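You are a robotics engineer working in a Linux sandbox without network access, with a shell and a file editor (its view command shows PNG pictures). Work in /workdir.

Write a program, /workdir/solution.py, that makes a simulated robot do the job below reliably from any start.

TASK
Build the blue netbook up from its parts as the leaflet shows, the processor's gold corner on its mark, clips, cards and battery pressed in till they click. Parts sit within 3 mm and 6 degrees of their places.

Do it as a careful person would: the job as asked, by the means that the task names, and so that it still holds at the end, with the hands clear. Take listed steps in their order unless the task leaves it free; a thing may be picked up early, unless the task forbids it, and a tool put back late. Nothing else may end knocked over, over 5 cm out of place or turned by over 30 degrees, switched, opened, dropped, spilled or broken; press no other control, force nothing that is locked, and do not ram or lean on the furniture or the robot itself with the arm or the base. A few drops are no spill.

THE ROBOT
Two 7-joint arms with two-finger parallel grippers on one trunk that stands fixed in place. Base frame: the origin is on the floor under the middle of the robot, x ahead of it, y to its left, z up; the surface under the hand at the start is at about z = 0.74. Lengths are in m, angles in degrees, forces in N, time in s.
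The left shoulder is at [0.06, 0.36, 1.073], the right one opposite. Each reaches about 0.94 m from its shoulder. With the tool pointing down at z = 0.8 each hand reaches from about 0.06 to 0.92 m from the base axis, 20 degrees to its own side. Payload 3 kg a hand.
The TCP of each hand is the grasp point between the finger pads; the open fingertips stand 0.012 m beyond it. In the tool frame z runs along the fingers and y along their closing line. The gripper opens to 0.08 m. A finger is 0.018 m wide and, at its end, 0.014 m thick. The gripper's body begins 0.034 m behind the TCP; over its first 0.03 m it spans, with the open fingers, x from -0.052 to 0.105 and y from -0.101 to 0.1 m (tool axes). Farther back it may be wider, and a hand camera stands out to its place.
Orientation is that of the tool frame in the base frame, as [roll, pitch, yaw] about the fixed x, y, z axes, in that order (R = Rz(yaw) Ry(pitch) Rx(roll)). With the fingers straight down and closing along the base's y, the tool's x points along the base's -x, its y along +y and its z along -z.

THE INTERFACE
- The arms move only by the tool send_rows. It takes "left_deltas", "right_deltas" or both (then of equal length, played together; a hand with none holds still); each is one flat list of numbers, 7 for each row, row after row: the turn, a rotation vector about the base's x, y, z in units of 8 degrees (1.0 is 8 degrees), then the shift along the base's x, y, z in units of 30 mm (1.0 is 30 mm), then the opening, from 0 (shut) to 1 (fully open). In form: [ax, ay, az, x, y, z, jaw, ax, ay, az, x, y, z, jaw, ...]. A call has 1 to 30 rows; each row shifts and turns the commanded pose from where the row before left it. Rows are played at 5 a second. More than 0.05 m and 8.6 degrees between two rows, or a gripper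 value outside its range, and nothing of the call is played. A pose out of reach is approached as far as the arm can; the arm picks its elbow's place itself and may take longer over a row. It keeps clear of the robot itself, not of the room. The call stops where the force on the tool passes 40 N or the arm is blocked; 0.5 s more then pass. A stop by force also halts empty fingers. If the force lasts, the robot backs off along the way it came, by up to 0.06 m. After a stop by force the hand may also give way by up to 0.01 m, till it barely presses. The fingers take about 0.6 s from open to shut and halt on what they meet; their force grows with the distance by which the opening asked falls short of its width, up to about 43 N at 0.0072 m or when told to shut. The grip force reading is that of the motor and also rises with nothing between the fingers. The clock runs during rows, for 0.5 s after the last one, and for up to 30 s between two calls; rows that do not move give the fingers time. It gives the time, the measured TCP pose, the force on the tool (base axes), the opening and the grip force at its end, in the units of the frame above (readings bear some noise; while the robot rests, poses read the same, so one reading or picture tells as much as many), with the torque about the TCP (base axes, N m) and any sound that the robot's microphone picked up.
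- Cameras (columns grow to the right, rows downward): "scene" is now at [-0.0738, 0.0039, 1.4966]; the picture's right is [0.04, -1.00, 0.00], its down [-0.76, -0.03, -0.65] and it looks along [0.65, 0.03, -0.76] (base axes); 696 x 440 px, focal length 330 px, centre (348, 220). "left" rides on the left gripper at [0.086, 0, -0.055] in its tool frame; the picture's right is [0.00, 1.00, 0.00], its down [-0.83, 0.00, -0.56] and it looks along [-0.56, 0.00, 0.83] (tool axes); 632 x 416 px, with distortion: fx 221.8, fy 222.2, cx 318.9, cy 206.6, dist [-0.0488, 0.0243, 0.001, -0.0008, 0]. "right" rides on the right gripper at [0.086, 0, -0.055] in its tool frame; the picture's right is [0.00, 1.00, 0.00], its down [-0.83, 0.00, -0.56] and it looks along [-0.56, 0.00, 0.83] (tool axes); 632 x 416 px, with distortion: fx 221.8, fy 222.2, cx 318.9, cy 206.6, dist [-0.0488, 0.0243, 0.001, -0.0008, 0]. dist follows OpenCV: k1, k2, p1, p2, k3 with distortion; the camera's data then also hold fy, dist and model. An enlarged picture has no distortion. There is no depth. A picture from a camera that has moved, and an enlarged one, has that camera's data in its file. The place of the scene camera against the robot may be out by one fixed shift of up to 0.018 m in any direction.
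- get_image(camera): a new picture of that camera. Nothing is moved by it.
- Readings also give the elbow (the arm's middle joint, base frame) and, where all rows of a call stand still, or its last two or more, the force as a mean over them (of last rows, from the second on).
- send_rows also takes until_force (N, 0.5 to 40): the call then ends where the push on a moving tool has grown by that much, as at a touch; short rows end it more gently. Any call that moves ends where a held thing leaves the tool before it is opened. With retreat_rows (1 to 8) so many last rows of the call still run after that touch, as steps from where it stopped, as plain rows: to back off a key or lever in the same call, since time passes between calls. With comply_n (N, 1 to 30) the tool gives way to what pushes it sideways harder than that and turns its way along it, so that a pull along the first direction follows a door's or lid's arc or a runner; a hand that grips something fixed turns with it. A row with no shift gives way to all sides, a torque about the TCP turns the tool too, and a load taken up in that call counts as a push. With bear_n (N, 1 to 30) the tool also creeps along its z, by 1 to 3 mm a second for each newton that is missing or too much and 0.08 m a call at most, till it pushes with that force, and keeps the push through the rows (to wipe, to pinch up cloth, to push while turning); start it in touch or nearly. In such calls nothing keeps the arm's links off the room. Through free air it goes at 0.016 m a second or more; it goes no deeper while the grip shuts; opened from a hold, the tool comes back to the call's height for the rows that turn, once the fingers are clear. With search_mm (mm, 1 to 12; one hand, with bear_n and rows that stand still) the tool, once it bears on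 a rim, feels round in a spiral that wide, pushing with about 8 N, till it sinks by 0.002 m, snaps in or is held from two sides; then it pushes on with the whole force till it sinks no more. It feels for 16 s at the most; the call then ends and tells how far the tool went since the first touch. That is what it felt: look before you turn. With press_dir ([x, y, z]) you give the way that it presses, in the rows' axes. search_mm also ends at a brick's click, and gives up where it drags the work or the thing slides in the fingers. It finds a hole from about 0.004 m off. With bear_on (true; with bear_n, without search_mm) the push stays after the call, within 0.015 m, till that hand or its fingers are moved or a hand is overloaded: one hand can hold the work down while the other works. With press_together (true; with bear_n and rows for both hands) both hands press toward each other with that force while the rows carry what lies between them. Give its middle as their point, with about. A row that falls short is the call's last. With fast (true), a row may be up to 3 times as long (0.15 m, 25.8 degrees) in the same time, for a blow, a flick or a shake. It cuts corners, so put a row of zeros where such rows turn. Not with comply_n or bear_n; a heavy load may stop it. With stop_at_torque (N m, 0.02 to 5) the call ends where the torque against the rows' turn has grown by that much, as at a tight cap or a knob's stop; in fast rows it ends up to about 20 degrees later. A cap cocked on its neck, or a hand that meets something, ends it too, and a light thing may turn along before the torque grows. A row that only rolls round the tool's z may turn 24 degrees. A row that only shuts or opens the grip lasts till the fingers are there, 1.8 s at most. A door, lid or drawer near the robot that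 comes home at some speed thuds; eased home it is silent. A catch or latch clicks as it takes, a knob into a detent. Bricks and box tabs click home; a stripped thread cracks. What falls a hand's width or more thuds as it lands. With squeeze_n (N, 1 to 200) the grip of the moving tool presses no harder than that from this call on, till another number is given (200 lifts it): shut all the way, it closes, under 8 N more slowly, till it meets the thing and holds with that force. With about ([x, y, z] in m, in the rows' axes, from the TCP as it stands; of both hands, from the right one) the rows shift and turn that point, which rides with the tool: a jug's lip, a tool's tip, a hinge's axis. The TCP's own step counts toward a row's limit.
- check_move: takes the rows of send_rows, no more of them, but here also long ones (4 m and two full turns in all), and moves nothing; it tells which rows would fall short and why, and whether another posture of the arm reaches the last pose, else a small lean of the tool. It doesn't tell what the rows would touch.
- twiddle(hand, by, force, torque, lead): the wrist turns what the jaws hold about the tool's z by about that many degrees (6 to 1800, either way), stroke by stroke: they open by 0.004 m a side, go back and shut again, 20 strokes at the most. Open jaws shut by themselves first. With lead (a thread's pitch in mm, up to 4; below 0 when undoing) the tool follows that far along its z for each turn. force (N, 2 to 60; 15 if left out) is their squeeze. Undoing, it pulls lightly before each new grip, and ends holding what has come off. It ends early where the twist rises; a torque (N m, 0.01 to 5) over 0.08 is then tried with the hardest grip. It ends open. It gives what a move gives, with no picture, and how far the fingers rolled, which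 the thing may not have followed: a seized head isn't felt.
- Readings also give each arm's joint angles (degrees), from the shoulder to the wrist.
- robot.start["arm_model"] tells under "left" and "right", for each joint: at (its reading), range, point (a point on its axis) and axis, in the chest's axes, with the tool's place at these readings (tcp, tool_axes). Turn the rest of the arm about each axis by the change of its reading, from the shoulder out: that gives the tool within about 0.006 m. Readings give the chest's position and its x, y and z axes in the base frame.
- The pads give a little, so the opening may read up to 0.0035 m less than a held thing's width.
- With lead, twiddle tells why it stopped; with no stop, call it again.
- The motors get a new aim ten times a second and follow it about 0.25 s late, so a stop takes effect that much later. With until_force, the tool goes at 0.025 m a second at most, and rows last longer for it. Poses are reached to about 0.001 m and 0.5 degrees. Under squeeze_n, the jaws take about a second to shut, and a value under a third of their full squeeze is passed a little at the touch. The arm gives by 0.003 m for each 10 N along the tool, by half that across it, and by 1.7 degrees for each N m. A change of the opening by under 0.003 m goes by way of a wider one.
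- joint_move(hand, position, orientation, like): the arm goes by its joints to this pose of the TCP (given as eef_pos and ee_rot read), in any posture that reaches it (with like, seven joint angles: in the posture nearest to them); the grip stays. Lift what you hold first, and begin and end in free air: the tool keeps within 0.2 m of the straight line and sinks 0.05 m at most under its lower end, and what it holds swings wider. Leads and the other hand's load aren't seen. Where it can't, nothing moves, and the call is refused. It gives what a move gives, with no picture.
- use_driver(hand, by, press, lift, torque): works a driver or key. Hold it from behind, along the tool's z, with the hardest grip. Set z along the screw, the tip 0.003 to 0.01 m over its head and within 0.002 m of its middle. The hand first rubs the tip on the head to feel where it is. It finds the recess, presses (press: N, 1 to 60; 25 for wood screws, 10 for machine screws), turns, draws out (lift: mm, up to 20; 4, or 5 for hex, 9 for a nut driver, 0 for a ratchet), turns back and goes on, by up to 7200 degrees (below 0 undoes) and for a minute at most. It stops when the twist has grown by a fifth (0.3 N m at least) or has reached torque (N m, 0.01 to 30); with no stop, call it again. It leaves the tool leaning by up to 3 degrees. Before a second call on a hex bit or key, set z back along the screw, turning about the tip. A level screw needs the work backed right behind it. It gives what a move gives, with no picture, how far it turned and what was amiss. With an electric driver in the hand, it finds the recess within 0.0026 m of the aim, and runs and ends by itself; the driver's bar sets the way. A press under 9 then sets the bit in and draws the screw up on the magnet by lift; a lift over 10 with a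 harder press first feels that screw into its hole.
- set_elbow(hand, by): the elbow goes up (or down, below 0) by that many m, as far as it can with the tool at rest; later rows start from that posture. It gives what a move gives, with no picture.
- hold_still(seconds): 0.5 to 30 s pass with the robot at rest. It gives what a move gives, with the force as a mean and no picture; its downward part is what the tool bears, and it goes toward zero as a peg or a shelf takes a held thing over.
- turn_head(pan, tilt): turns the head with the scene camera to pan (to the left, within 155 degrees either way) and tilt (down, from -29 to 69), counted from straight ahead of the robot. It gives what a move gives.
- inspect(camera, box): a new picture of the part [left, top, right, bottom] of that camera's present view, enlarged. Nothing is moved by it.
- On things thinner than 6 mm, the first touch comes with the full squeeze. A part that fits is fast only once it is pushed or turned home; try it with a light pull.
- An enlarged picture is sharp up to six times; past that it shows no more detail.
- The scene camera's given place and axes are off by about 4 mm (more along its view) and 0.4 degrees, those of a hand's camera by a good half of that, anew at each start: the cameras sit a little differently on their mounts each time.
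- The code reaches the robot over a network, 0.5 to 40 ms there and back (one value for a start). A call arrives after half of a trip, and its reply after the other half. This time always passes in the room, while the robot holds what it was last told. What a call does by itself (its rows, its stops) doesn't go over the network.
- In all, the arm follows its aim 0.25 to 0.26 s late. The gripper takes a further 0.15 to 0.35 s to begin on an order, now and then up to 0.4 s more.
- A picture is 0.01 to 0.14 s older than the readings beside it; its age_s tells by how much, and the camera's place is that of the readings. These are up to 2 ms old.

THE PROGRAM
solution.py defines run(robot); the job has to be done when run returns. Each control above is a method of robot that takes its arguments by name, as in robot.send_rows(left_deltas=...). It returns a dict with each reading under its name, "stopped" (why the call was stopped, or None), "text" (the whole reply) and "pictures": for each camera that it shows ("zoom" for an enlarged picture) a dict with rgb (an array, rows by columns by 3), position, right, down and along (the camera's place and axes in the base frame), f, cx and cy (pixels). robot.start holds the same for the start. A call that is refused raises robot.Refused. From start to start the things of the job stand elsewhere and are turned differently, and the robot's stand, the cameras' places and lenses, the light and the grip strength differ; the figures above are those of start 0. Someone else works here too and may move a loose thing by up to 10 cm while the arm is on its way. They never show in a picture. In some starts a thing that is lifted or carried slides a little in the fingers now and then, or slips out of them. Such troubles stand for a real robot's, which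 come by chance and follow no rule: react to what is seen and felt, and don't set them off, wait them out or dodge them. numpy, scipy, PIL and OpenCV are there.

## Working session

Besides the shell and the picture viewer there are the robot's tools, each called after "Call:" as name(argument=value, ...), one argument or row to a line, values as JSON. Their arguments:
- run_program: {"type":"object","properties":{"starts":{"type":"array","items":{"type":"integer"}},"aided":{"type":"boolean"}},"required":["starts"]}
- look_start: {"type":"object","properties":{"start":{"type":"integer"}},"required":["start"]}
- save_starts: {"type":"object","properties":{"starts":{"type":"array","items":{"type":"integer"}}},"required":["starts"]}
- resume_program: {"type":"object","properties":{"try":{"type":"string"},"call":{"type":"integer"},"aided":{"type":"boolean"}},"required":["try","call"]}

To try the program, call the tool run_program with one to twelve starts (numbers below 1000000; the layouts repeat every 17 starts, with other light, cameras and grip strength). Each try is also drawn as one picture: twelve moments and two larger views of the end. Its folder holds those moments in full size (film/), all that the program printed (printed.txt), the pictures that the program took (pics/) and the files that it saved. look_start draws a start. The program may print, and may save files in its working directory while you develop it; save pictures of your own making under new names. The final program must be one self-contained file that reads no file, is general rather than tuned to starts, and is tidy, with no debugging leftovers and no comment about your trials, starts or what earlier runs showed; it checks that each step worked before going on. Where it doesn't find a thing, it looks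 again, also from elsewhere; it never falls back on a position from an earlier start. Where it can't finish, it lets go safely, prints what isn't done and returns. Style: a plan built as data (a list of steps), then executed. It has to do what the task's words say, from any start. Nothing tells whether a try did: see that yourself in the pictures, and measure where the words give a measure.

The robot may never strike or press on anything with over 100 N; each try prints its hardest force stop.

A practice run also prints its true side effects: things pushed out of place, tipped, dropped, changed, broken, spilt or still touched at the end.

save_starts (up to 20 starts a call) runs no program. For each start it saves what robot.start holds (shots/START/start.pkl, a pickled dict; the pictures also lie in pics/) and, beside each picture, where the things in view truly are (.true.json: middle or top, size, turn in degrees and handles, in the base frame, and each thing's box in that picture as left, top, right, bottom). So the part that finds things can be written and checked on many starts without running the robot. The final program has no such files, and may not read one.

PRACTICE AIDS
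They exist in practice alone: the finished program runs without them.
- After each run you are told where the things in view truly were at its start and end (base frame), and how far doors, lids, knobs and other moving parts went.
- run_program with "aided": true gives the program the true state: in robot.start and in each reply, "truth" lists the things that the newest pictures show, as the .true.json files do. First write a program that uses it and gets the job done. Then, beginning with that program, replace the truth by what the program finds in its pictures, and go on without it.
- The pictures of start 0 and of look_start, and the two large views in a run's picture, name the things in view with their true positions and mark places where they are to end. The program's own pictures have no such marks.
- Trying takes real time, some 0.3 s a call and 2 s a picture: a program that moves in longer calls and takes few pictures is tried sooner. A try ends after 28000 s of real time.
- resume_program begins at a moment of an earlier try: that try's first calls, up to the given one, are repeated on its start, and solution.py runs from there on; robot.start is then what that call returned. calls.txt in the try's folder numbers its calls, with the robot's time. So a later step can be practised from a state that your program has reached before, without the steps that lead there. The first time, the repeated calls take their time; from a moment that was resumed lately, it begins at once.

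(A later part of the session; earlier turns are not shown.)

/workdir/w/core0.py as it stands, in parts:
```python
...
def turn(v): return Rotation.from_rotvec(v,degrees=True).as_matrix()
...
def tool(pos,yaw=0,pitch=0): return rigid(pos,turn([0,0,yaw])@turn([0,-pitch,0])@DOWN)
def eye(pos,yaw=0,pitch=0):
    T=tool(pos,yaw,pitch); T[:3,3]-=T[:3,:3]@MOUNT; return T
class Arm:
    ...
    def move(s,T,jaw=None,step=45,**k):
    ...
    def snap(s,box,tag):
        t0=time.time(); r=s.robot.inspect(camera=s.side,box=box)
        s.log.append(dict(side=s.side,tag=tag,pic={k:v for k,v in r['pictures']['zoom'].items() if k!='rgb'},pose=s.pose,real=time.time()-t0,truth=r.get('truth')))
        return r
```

View /workdir/w/a.png

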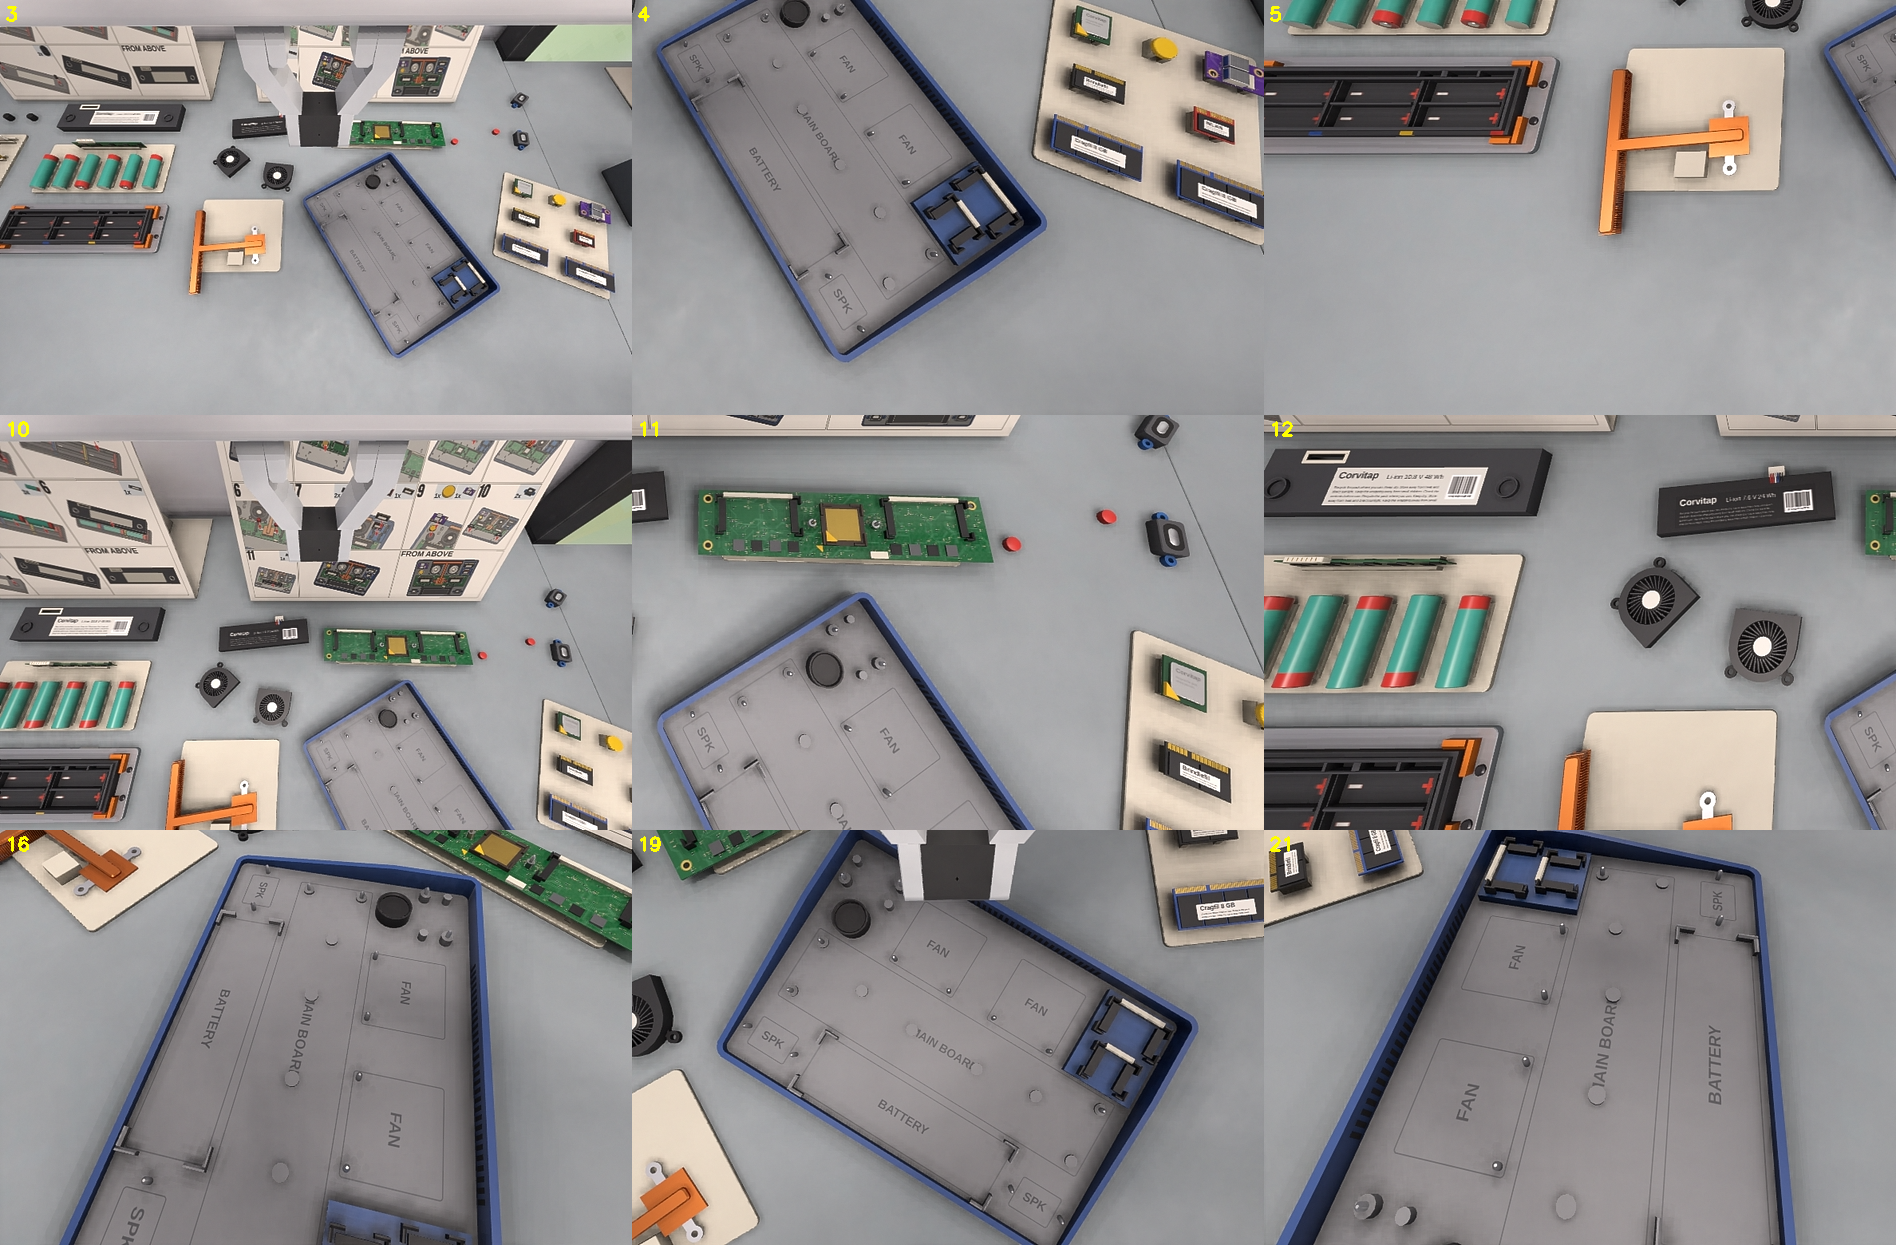

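View /workdir/w/b.png

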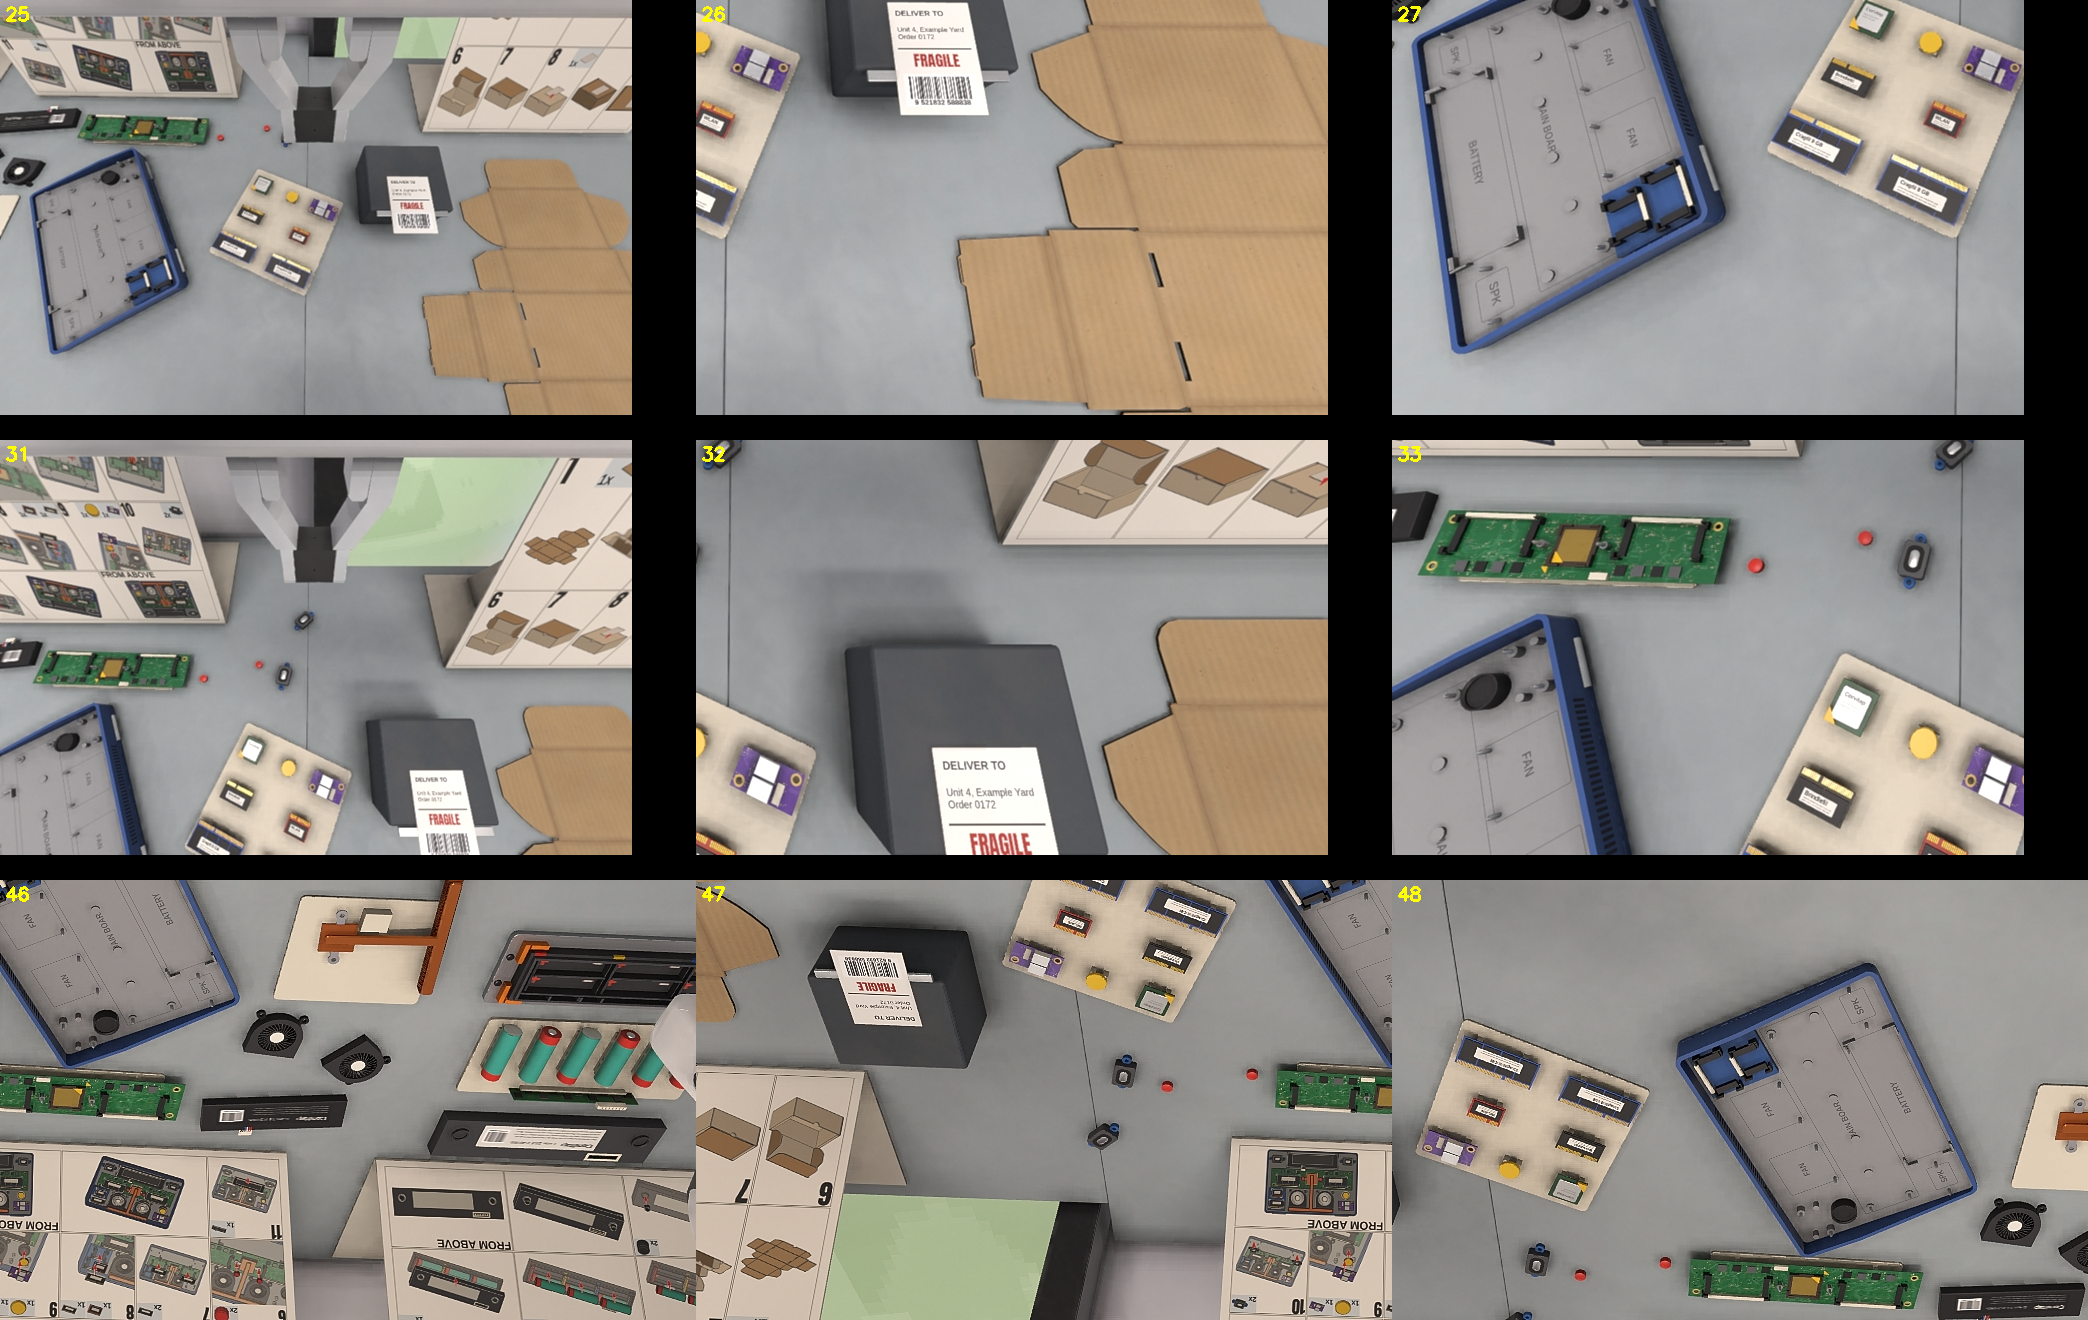

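```bash
cd /workdir; cat w/core0.py > solution.py; cat >> solution.py <<'E'
def run(robot):
    log=[]; t0=time.time()
    arms=[Arm(robot,s,log) for s in ('left','right')]
    ch=[t for t in robot.start['truth'] if 'chassis' in t['name']][0]
    c=np.array(ch['centre'])*1000
    arms[1].move(tool([330,-500,1000]))
    for a in arms:
        g=a.sign
        for x,y,p in ((450,230,-14),(640,230,-3)):
            for k,(dx,dy) in enumerate(((0,0),(35,-35))):
                a.move(eye([x+dx,(y+dy)*g,1100],0,p),jaw=0)
                a.snap([0,0,632,416],f'wide{x}_{k}')
                if k==0:
                    a.snap([20,40,340,250],f'half{x}_0'); a.snap([296,40,616,250],f'half{x}_1')
        az=np.degrees(np.arctan2(c[1]-a.shoulder[1],c[0]-a.shoulder[0]))
        for k,(yaw,pitch,dist,off) in enumerate(((60*g,0,240,22),(-30*g,-20,260,25),(-120*g,0,240,22))):
            u=turn([0,0,az+yaw])@[-np.sin(np.radians(off)),0,np.cos(np.radians(off))]
            a.move(eye(c+u*dist,az+yaw,pitch))
            v=206.6+222*np.tan(np.radians(off-pitch-34.25))
            v=max(v,128)
            a.snap([124,int(v-128),514,int(v+128)],f'cal{k}')
        a.move(tool([330,500*g,1000]))
    s=robot.start['pictures']['scene']
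    for x in (480,790):
        for y in (-260,260):
            q=np.array([x,y,740])/1000-s['position']; u=s['cx']+s['f']*(q@s['right'])/(q@s['along']); v=s['cy']+s['f']*(q@s['down'])/(q@s['along'])
            w=110 if x<600 else 90
            robot.inspect(camera='scene',box=[int(u-w),int(v-w*.63),int(u+w),int(v+w*.63)])
    pickle.dump(log,open('log.pkl','wb'))
    print('real',time.time()-t0)
E
```

```text
(no output)
```

Call:
run_program(
  starts=[0,1,2,3,4,5,6,7,8],
  aided=true,
)

```text
start 0: the program ran to its end; ended at 38 s after 43 calls; force stops 0; side effects: none; picture: runs/008_start0/film.png
truly, at the start (base frame, m): blue netbook chassis middle [0.514, 0.105, 0.753], turned -151.0 degrees; green main board middle [0.73, 0.097, 0.758], turned -92.0 degrees; netbook processor middle [0.609, -0.142, 0.753], turned -113.0 degrees; blower fan middle [0.671, 0.388, 0.745], turned 138.0 degrees; blower fan middle [0.636, 0.297, 0.745], turned -97.0 degrees; copper heat sink middle [0.507, 0.366, 0.746], turned 6.0 degrees; purple usb board middle [0.563, -0.248, 0.755], turned -113.0 degrees; yellow clock cell middle [0.586, -0.195, 0.753], turned -113.0 degrees; grey netbook speaker middle [0.72, -0.181, 0.745], turned 168.0 degrees; grey netbook speaker middle [0.822, -0.213, 0.745], turned 136.0 degrees; red retaining clip middle [0.739, -0.138, 0.743], turned 15.0 degrees; red retaining clip middle [0.716, -0.049, 0.743], turned 76.0 degrees; blue memory module middle [0.5, -0.106, 0.753], turned -113.0 degrees; blue memory module middle [0.463, -0.193, 0.753], turned -113.0 degrees; black storage card middle [0.554, -0.126, 0.753], turned -113.0 degrees; red wireless card middle [0.518, -0.209, 0.753], turned -113.0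 degrees
truly, at the end (base frame, m): blue netbook chassis middle [0.514, 0.105, 0.753], turned -151.0 degrees; green main board middle [0.73, 0.097, 0.758], turned -92.0 degrees; netbook processor middle [0.609, -0.142, 0.753], turned -113.0 degrees; blower fan middle [0.671, 0.388, 0.745], turned 138.0 degrees; blower fan middle [0.636, 0.297, 0.745], turned -97.0 degrees; copper heat sink middle [0.507, 0.366, 0.746], turned 6.0 degrees; purple usb board middle [0.563, -0.248, 0.755], turned -113.0 degrees; yellow clock cell middle [0.586, -0.195, 0.753], turned -113.0 degrees; grey netbook speaker middle [0.72, -0.181, 0.745], turned 168.0 degrees; grey netbook speaker middle [0.822, -0.213, 0.745], turned 136.0 degrees; red retaining clip middle [0.739, -0.138, 0.743], turned 15.0 degrees; red retaining clip middle [0.716, -0.049, 0.743], turned 76.0 degrees; blue memory module middle [0.5, -0.106, 0.753], turned -113.0 degrees; blue memory module middle [0.463, -0.193, 0.753], turned -113.0 degrees; black storage card middle [0.554, -0.126, 0.753], turned -113.0 degrees; red wireless card middle [0.518, -0.209, 0.753], turned -113.0 degrees
real 69.09047150611877

start 1: the program ran to its end; ended at 39 s after 43 calls; force stops 0; side effects: none; picture: runs/008_start1/film.png
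truly, at the start (base frame, m): blue netbook chassis middle [0.54, 0.058, 0.753], turned -84.0 degrees; green main board middle [0.753, 0.05, 0.758], turned -88.0 degrees; netbook processor middle [0.612, -0.15, 0.753], turned -65.0 degrees; blower fan middle [0.717, 0.357, 0.745], turned 108.0 degrees; blower fan middle [0.699, 0.22, 0.745], turned -87.0 degrees; copper heat sink middle [0.559, 0.341, 0.75], turned -25.0 degrees; purple usb board middle [0.661, -0.255, 0.755], turned -65.0 degrees; yellow clock cell middle [0.636, -0.202, 0.753], turned -65.0 degrees; grey netbook speaker middle [0.769, -0.244, 0.745], turned -151.0 degrees; grey netbook speaker middle [0.846, -0.266, 0.745], turned 109.0 degrees; red retaining clip middle [0.867, -0.338, 0.743], turned -35.0 degrees; red retaining clip middle [0.758, -0.164, 0.743], turned 83.0 degrees; blue memory module middle [0.513, -0.209, 0.753], turned -65.0 degrees; blue memory module middle [0.553, -0.294, 0.753], turned -65.0 degrees; black storage card middle [0.564, -0.182, 0.753], turned -65.0 degrees; red wireless card middle [0.602, -0.263, 0.753], turned -65.0 degrees
truly, at the end (base frame, m): blue netbook chassis middle [0.54, 0.058, 0.753], turned -84.0 degrees; green main board middle [0.753, 0.05, 0.758], turned -88.0 degrees; netbook processor middle [0.612, -0.15, 0.753], turned -65.0 degrees; blower fan middle [0.717, 0.357, 0.745], turned 108.0 degrees; blower fan middle [0.699, 0.22, 0.745], turned -87.0 degrees; copper heat sink middle [0.559, 0.341, 0.75], turned -25.0 degrees; purple usb board middle [0.661, -0.255, 0.755], turned -65.0 degrees; yellow clock cell middle [0.636, -0.202, 0.753], turned -65.0 degrees; grey netbook speaker middle [0.769, -0.244, 0.745], turned -151.0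 degrees; grey netbook speaker middle [0.846, -0.266, 0.745], turned 109.0 degrees; red retaining clip middle [0.867, -0.338, 0.743], turned -35.0 degrees; red retaining clip middle [0.758, -0.164, 0.743], turned 83.0 degrees; blue memory module middle [0.513, -0.209, 0.753], turned -65.0 degrees; blue memory module middle [0.553, -0.294, 0.753], turned -65.0 degrees; black storage card middle [0.564, -0.182, 0.753], turned -65.0 degrees; red wireless card middle [0.602, -0.263, 0.753], turned -65.0 degrees
real 76.71858477592468

start 2: the program ran to its end; ended at 39 s after 43 calls; force stops 0; side effects: none; picture: runs/008_start2/film.png
truly, at the start (base frame, m): blue netbook chassis middle [0.631, 0.058, 0.753], turned -91.0 degrees; green main board middle [0.795, 0.306, 0.758], turned -90.0 degrees; netbook processor middle [0.658, -0.138, 0.753], turned -87.0 degrees; blower fan middle [0.904, 0.335, 0.745], turned -74.0 degrees; blower fan middle [0.725, 0.275, 0.745], turned -84.0 degrees; copper heat sink middle [0.588, 0.31, 0.746], turned 31.0 degrees; purple usb board middle [0.664, -0.254, 0.755], turned -87.0 degrees; yellow clock cell middle [0.661, -0.196, 0.753], turned -87.0 degrees; grey netbook speaker middle [0.792, -0.195, 0.745], turned -79.0 degrees; grey netbook speaker middle [0.803, -0.108, 0.745], turned -20.0 degrees; red retaining clip middle [0.563, -0.311, 0.743], turned -100.0 degrees; blue memory module middle [0.545, -0.155, 0.753], turned -87.0 degrees; blue memory module middle [0.549, -0.249, 0.753], turned -87.0 degrees; black storage card middle [0.601, -0.149, 0.753], turned -87.0 degrees; red wireless card middle [0.606, -0.239, 0.753], turned -87.0 degrees; slim netbook battery middle [0.817,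 0.295, 0.745], turned -90.0 degrees
truly, at the end (base frame, m): blue netbook chassis middle [0.631, 0.058, 0.753], turned -91.0 degrees; green main board middle [0.795, 0.306, 0.758], turned -90.0 degrees; netbook processor middle [0.658, -0.138, 0.753], turned -87.0 degrees; blower fan middle [0.904, 0.335, 0.745], turned -74.0 degrees; blower fan middle [0.725, 0.275, 0.745], turned -84.0 degrees; copper heat sink middle [0.588, 0.31, 0.746], turned 31.0 degrees; purple usb board middle [0.664, -0.254, 0.755], turned -87.0 degrees; yellow clock cell middle [0.661, -0.196, 0.753], turned -87.0 degrees; grey netbook speaker middle [0.792, -0.195, 0.745], turned -79.0 degrees; grey netbook speaker middle [0.803, -0.108, 0.745], turned -20.0 degrees; red retaining clip middle [0.563, -0.311, 0.743], turned -100.0 degrees; blue memory module middle [0.545, -0.155, 0.753], turned -87.0 degrees; blue memory module middle [0.549, -0.249, 0.753], turned -87.0 degrees; black storage card middle [0.601, -0.149, 0.753], turned -87.0 degrees; red wireless card middle [0.606, -0.239, 0.753], turned -87.0 degrees; slim netbook battery middle [0.817, 0.295, 0.745], turned -90.0 degrees
right short [ 0. -3. -6.] None
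real 66.61228537559509

start 3: the program ran to its end; ended at 40 s after 43 calls; force stops 0; side effects: none; picture: runs/008_start3/film.png
truly, at the start (base frame, m): blue netbook chassis middle [0.539, 0.035, 0.753], turned 159.0 degrees; green main board middle [0.767, -0.089, 0.755], turned -101.0 degrees; netbook processor middle [0.69, -0.144, 0.753], turned -89.0 degrees; blower fan middle [0.734, 0.39, 0.745], turned 95.0 degrees; blower fan middle [0.736, 0.236, 0.745], turned -70.0 degrees; copper heat sink middle [0.558, 0.277, 0.75], turned -106.0 degrees; purple usb board middle [0.693, -0.26, 0.755], turned -89.0 degrees; yellow clock cell middle [0.692, -0.202, 0.753], turned -89.0 degrees; grey netbook speaker middle [0.815, -0.27, 0.745], turned -138.0 degrees; grey netbook speaker middle [0.827, -0.342, 0.745], turned -86.0 degrees; red retaining clip middle [0.435, -0.23, 0.743], turned -103.0 degrees; red retaining clip middle [0.85, -0.186, 0.743], turned -179.0 degrees; blue memory module middle [0.576, -0.158, 0.753], turned -89.0 degrees; blue memory module middle [0.579, -0.252, 0.753], turned -89.0 degrees; black storage card middle [0.633, -0.154, 0.753], turned -89.0 degrees; red wireless card middle [0.636, -0.244, 0.753], turned -89.0 degrees
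truly, at the end (base frame, m): blue netbook chassis middle [0.539, 0.035, 0.753], turned 159.0 degrees; green main board middle [0.767, -0.089, 0.755], turned -101.0 degrees; netbook processor middle [0.69, -0.144, 0.753], turned -89.0 degrees; blower fan middle [0.734, 0.39, 0.745], turned 95.0 degrees; blower fan middle [0.736, 0.236, 0.745], turned -70.0 degrees; copper heat sink middle [0.558, 0.277, 0.75], turned -106.0 degrees; purple usb board middle [0.693, -0.26, 0.755], turned -89.0 degrees; yellow clock cell middle [0.692, -0.202, 0.753], turned -89.0 degrees; grey netbook speaker middle [0.815, -0.27, 0.745], turned -138.0 degrees; grey netbook speaker middle [0.827, -0.342, 0.745], turned -86.0 degrees; red retaining clip middle [0.435, -0.23, 0.743], turned -103.0 degrees; red retaining clip middle [0.85, -0.186, 0.743], turned -179.0 degrees; blue memory module middle [0.576, -0.158, 0.753], turned -89.0 degrees; blue memory module middle [0.579, -0.252, 0.753], turned -89.0 degrees; black storage card middle [0.633, -0.154, 0.753], turned -89.0 degrees; red wireless card middle [0.636, -0.244, 0.753], turned -89.0 degrees
real 72.2933623790741

start 4: the program ran to its end; ended at 41 s after 43 calls; force stops 0; side effects: none; picture: runs/008_start4/film.png
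truly, at the start (base frame, m): blue netbook chassis middle [0.588, 0.1, 0.753], turned -90.0 degrees; green main board middle [0.746, 0.248, 0.758], turned -97.0 degrees; netbook processor middle [0.659, -0.108, 0.753], turned -100.0 degrees; blower fan middle [0.686, 0.457, 0.745], turned 173.0 degrees; blower fan middle [0.703, 0.292, 0.745], turned -103.0 degrees; copper heat sink middle [0.472, 0.387, 0.745], turned -89.0 degrees; purple usb board middle [0.639, -0.222, 0.755], turned -100.0 degrees; yellow clock cell middle [0.649, -0.165, 0.753], turned -100.0 degrees; grey netbook speaker middle [0.788, -0.12, 0.745], turned 179.0 degrees; grey netbook speaker middle [0.804, -0.268, 0.745], turned -129.0 degrees; red retaining clip middle [0.458, 0.118, 0.743], turned 91.0 degrees; red retaining clip middle [0.85, -0.184, 0.743], turned 126.0 degrees; blue memory module middle [0.545, -0.098, 0.753], turned -100.0 degrees; blue memory module middle [0.529, -0.191, 0.753], turned -100.0 degrees; black storage card middle [0.602, -0.106, 0.753], turned -100.0 degrees; red wireless card middle [0.586, -0.194, 0.753], turned -100.0 degrees
truly, at the end (base frame, m): blue netbook chassis middle [0.588, 0.1, 0.753], turned -90.0 degrees; green main board middle [0.746, 0.248, 0.758], turned -97.0 degrees; netbook processor middle [0.659, -0.108, 0.753], turned -100.0 degrees; blower fan middle [0.686, 0.457, 0.745], turned 173.0 degrees; blower fan middle [0.703, 0.292, 0.745], turned -103.0 degrees; copper heat sink middle [0.472, 0.387, 0.745], turned -89.0 degrees; purple usb board middle [0.639, -0.222, 0.755], turned -100.0 degrees; yellow clock cell middle [0.649, -0.165, 0.753], turned -100.0 degrees; grey netbook speaker middle [0.788, -0.12, 0.745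], turned 179.0 degrees; grey netbook speaker middle [0.804, -0.268, 0.745], turned -129.0 degrees; red retaining clip middle [0.458, 0.118, 0.743], turned 91.0 degrees; red retaining clip middle [0.85, -0.184, 0.743], turned 126.0 degrees; blue memory module middle [0.545, -0.098, 0.753], turned -100.0 degrees; blue memory module middle [0.529, -0.191, 0.753], turned -100.0 degrees; black storage card middle [0.602, -0.106, 0.753], turned -100.0 degrees; red wireless card middle [0.586, -0.194, 0.753], turned -100.0 degrees
right short [ 2. -2.  5.] None
real 69.69574451446533

start 5: the program ran to its end; ended at 42 s after 43 calls; force stops 0; side effects: none; picture: runs/008_start5/film.png
truly, at the start (base frame, m): blue netbook chassis middle [0.5, 0.038, 0.753], turned -164.0 degrees; green main board middle [0.717, 0.084, 0.754], turned 92.0 degrees; netbook processor middle [0.635, -0.169, 0.753], turned -83.0 degrees; blower fan middle [0.67, 0.396, 0.745], turned -161.0 degrees; blower fan middle [0.664, 0.282, 0.745], turned -61.0 degrees; copper heat sink middle [0.514, 0.331, 0.746], turned -135.0 degrees; purple usb board middle [0.648, -0.284, 0.755], turned -83.0 degrees; yellow clock cell middle [0.641, -0.226, 0.753], turned -83.0 degrees; grey netbook speaker middle [0.726, -0.221, 0.745], turned 23.0 degrees; grey netbook speaker middle [0.832, -0.27, 0.745], turned -10.0 degrees; red retaining clip middle [0.437, -0.123, 0.743], turned 74.0 degrees; red retaining clip middle [0.779, -0.219, 0.743], turned -66.0 degrees; blue memory module middle [0.523, -0.193, 0.753], turned -83.0 degrees; blue memory module middle [0.533, -0.286, 0.753], turned -83.0 degrees; black storage card middle [0.579, -0.183, 0.753], turned -83.0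 degrees; red wireless card middle [0.589, -0.273, 0.753], turned -83.0 degrees
truly, at the end (base frame, m): blue netbook chassis middle [0.5, 0.038, 0.753], turned -164.0 degrees; green main board middle [0.717, 0.084, 0.754], turned 92.0 degrees; netbook processor middle [0.635, -0.169, 0.753], turned -83.0 degrees; blower fan middle [0.67, 0.396, 0.745], turned -161.0 degrees; blower fan middle [0.664, 0.282, 0.745], turned -61.0 degrees; copper heat sink middle [0.514, 0.331, 0.746], turned -135.0 degrees; purple usb board middle [0.648, -0.284, 0.755], turned -83.0 degrees; yellow clock cell middle [0.641, -0.226, 0.753], turned -83.0 degrees; grey netbook speaker middle [0.726, -0.221, 0.745], turned 23.0 degrees; grey netbook speaker middle [0.832, -0.27, 0.745], turned -10.0 degrees; red retaining clip middle [0.437, -0.123, 0.743], turned 74.0 degrees; red retaining clip middle [0.779, -0.219, 0.743], turned -66.0 degrees; blue memory module middle [0.523, -0.193, 0.753], turned -83.0 degrees; blue memory module middle [0.533, -0.286, 0.753], turned -83.0 degrees; black storage card middle [0.579, -0.183, 0.753], turned -83.0 degrees; red wireless card middle [0.589, -0.273, 0.753], turned -83.0 degrees
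real 67.2140474319458

start 6: the program ran to its end; ended at 41 s after 43 calls; force stops 0; side effects: none; picture: runs/008_start6/film.png
truly, at the start (base frame, m): blue netbook chassis middle [0.553, 0.061, 0.753], turned 1.0 degrees; green main board middle [0.475, -0.111, 0.747], turned 179.0 degrees; netbook processor middle [0.607, -0.196, 0.753], turned -88.0 degrees; blower fan middle [0.676, 0.308, 0.745], turned -111.0 degrees; blower fan middle [0.666, 0.209, 0.745], turned -76.0 degrees; copper heat sink middle [0.501, 0.278, 0.746], turned 80.0 degrees; purple usb board middle [0.61, -0.312, 0.755], turned -88.0 degrees; yellow clock cell middle [0.609, -0.254, 0.753], turned -88.0 degrees; grey netbook speaker middle [0.65, -0.103, 0.745], turned 96.0 degrees; grey netbook speaker middle [0.849, -0.338, 0.745], turned 99.0 degrees; red retaining clip middle [0.43, -0.251, 0.743], turned 12.0 degrees; red retaining clip middle [0.417, -0.165, 0.743], turned 104.0 degrees; blue memory module middle [0.494, -0.21, 0.753], turned -88.0 degrees; blue memory module middle [0.496, -0.304, 0.753], turned -88.0 degrees; black storage card middle [0.551, -0.205, 0.753], turned -88.0 degrees; red wireless card middle [0.553, -0.295, 0.753], turned -88.0 degrees
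truly, at the end (base frame, m): blue netbook chassis middle [0.553, 0.061, 0.753], turned 1.0 degrees; green main board middle [0.475, -0.111, 0.747], turned 179.0 degrees; netbook processor middle [0.607, -0.196, 0.753], turned -88.0 degrees; blower fan middle [0.676, 0.308, 0.745], turned -111.0 degrees; blower fan middle [0.666, 0.209, 0.745], turned -76.0 degrees; copper heat sink middle [0.501, 0.278, 0.746], turned 80.0 degrees; purple usb board middle [0.61, -0.312, 0.755], turned -88.0 degrees; yellow clock cell middle [0.609, -0.254, 0.753], turned -88.0 degrees; grey netbook speaker middle [0.65, -0.103, 0.745], turned 96.0 degrees; grey netbook speaker middle [0.849, -0.338, 0.745], turned 99.0 degrees; red retaining clip middle [0.43, -0.251, 0.743], turned 12.0 degrees; red retaining clip middle [0.417, -0.165, 0.743], turned 104.0 degrees; blue memory module middle [0.494, -0.21, 0.753], turned -88.0 degrees; blue memory module middle [0.496, -0.304, 0.753], turned -88.0 degrees; black storage card middle [0.551, -0.205, 0.753], turned -88.0 degrees; red wireless card middle [0.553, -0.295, 0.753], turned -88.0 degrees
real 77.32626509666443

start 7: the program ran to its end; ended at 39 s after 43 calls; force stops 0; side effects: none; picture: runs/008_start7/film.png
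truly, at the start (base frame, m): blue netbook chassis middle [0.564, 0.014, 0.753], turned -88.0 degrees; green main board middle [0.761, 0.011, 0.758], turned -85.0 degrees; netbook processor middle [0.657, -0.17, 0.753], turned -90.0 degrees; blower fan middle [0.663, 0.34, 0.745], turned 22.0 degrees; blower fan middle [0.662, 0.259, 0.745], turned -77.0 degrees; copper heat sink middle [0.518, 0.288, 0.75], turned -25.0 degrees; purple usb board middle [0.656, -0.286, 0.755], turned -90.0 degrees; yellow clock cell middle [0.657, -0.228, 0.753], turned -90.0 degrees; grey netbook speaker middle [0.746, -0.357, 0.745], turned 163.0 degrees; grey netbook speaker middle [0.873, -0.247, 0.745], turned -116.0 degrees; red retaining clip middle [0.72, -0.312, 0.743], turned 154.0 degrees; red retaining clip middle [0.728, -0.161, 0.743], turned -52.0 degrees; blue memory module middle [0.543, -0.181, 0.753], turned -90.0 degrees; blue memory module middle [0.542, -0.275, 0.753], turned -90.0 degrees; black storage card middle [0.6, -0.178, 0.753], turned -90.0 degrees; red wireless card middle [0.599, -0.268, 0.753], turned -90.0 degrees
truly, at the end (base frame, m): blue netbook chassis middle [0.564, 0.014, 0.753], turned -88.0 degrees; green main board middle [0.761, 0.011, 0.758], turned -85.0 degrees; netbook processor middle [0.657, -0.17, 0.753], turned -90.0 degrees; blower fan middle [0.663, 0.34, 0.745], turned 22.0 degrees; blower fan middle [0.662, 0.259, 0.745], turned -77.0 degrees; copper heat sink middle [0.518, 0.288, 0.75], turned -25.0 degrees; purple usb board middle [0.656, -0.286, 0.755], turned -90.0 degrees; yellow clock cell middle [0.657, -0.228, 0.753], turned -90.0 degrees; grey netbook speaker middle [0.746, -0.357, 0.745], turned 163.0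 degrees; grey netbook speaker middle [0.873, -0.247, 0.745], turned -116.0 degrees; red retaining clip middle [0.72, -0.312, 0.743], turned 154.0 degrees; red retaining clip middle [0.728, -0.161, 0.743], turned -52.0 degrees; blue memory module middle [0.543, -0.181, 0.753], turned -90.0 degrees; blue memory module middle [0.542, -0.275, 0.753], turned -90.0 degrees; black storage card middle [0.6, -0.178, 0.753], turned -90.0 degrees; red wireless card middle [0.599, -0.268, 0.753], turned -90.0 degrees
real 75.88198447227478

start 8: the program ran to its end; ended at 40 s after 43 calls; force stops 0; side effects: none; picture: runs/008_start8/film.png
truly, at the start (base frame, m): blue netbook chassis middle [0.553, 0.11, 0.753], turned -96.0 degrees; green main board middle [0.748, 0.116, 0.758], turned 78.0 degrees; netbook processor middle [0.687, -0.118, 0.753], turned -86.0 degrees; blower fan middle [0.857, 0.384, 0.745], turned 21.0 degrees; blower fan middle [0.666, 0.346, 0.745], turned -95.0 degrees; copper heat sink middle [0.498, 0.376, 0.749], turned -93.0 degrees; purple usb board middle [0.695, -0.234, 0.755], turned -86.0 degrees; yellow clock cell middle [0.691, -0.176, 0.753], turned -86.0 degrees; grey netbook speaker middle [0.822, -0.192, 0.745], turned -73.0 degrees; grey netbook speaker middle [0.749, -0.005, 0.745], turned 174.0 degrees; red retaining clip middle [0.689, -0.065, 0.743], turned 172.0 degrees; red retaining clip middle [0.382, -0.054, 0.743], turned -162.0 degrees; blue memory module middle [0.574, -0.138, 0.753], turned -86.0 degrees; blue memory module middle [0.581, -0.232, 0.753], turned -86.0 degrees; black storage card middle [0.631, -0.131, 0.753], turned -86.0 degrees; red wireless card middle [0.637, -0.22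, 0.753], turned -86.0 degrees
truly, at the end (base frame, m): blue netbook chassis middle [0.553, 0.11, 0.753], turned -96.0 degrees; green main board middle [0.748, 0.116, 0.758], turned 78.0 degrees; netbook processor middle [0.687, -0.118, 0.753], turned -86.0 degrees; blower fan middle [0.857, 0.384, 0.745], turned 21.0 degrees; blower fan middle [0.666, 0.346, 0.745], turned -95.0 degrees; copper heat sink middle [0.498, 0.376, 0.749], turned -93.0 degrees; purple usb board middle [0.695, -0.234, 0.755], turned -86.0 degrees; yellow clock cell middle [0.691, -0.176, 0.753], turned -86.0 degrees; grey netbook speaker middle [0.822, -0.192, 0.745], turned -73.0 degrees; grey netbook speaker middle [0.749, -0.005, 0.745], turned 174.0 degrees; red retaining clip middle [0.689, -0.065, 0.743], turned 172.0 degrees; red retaining clip middle [0.382, -0.054, 0.743], turned -162.0 degrees; blue memory module middle [0.574, -0.138, 0.753], turned -86.0 degrees; blue memory module middle [0.581, -0.232, 0.753], turned -86.0 degrees; black storage card middle [0.631, -0.131, 0.753], turned -86.0 degrees; red wireless card middle [0.637, -0.22, 0.753], turned -86.0 degrees
real 76.7537899017334
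```

```bash
ls /workdir/runs
```

```text
002_start0
003_start0
004_start0
005_start0
006_start0
007_start0
008_start0
008_start1
008_start2
008_start3
008_start4
008_start5
008_start6
008_start7
008_start8
```

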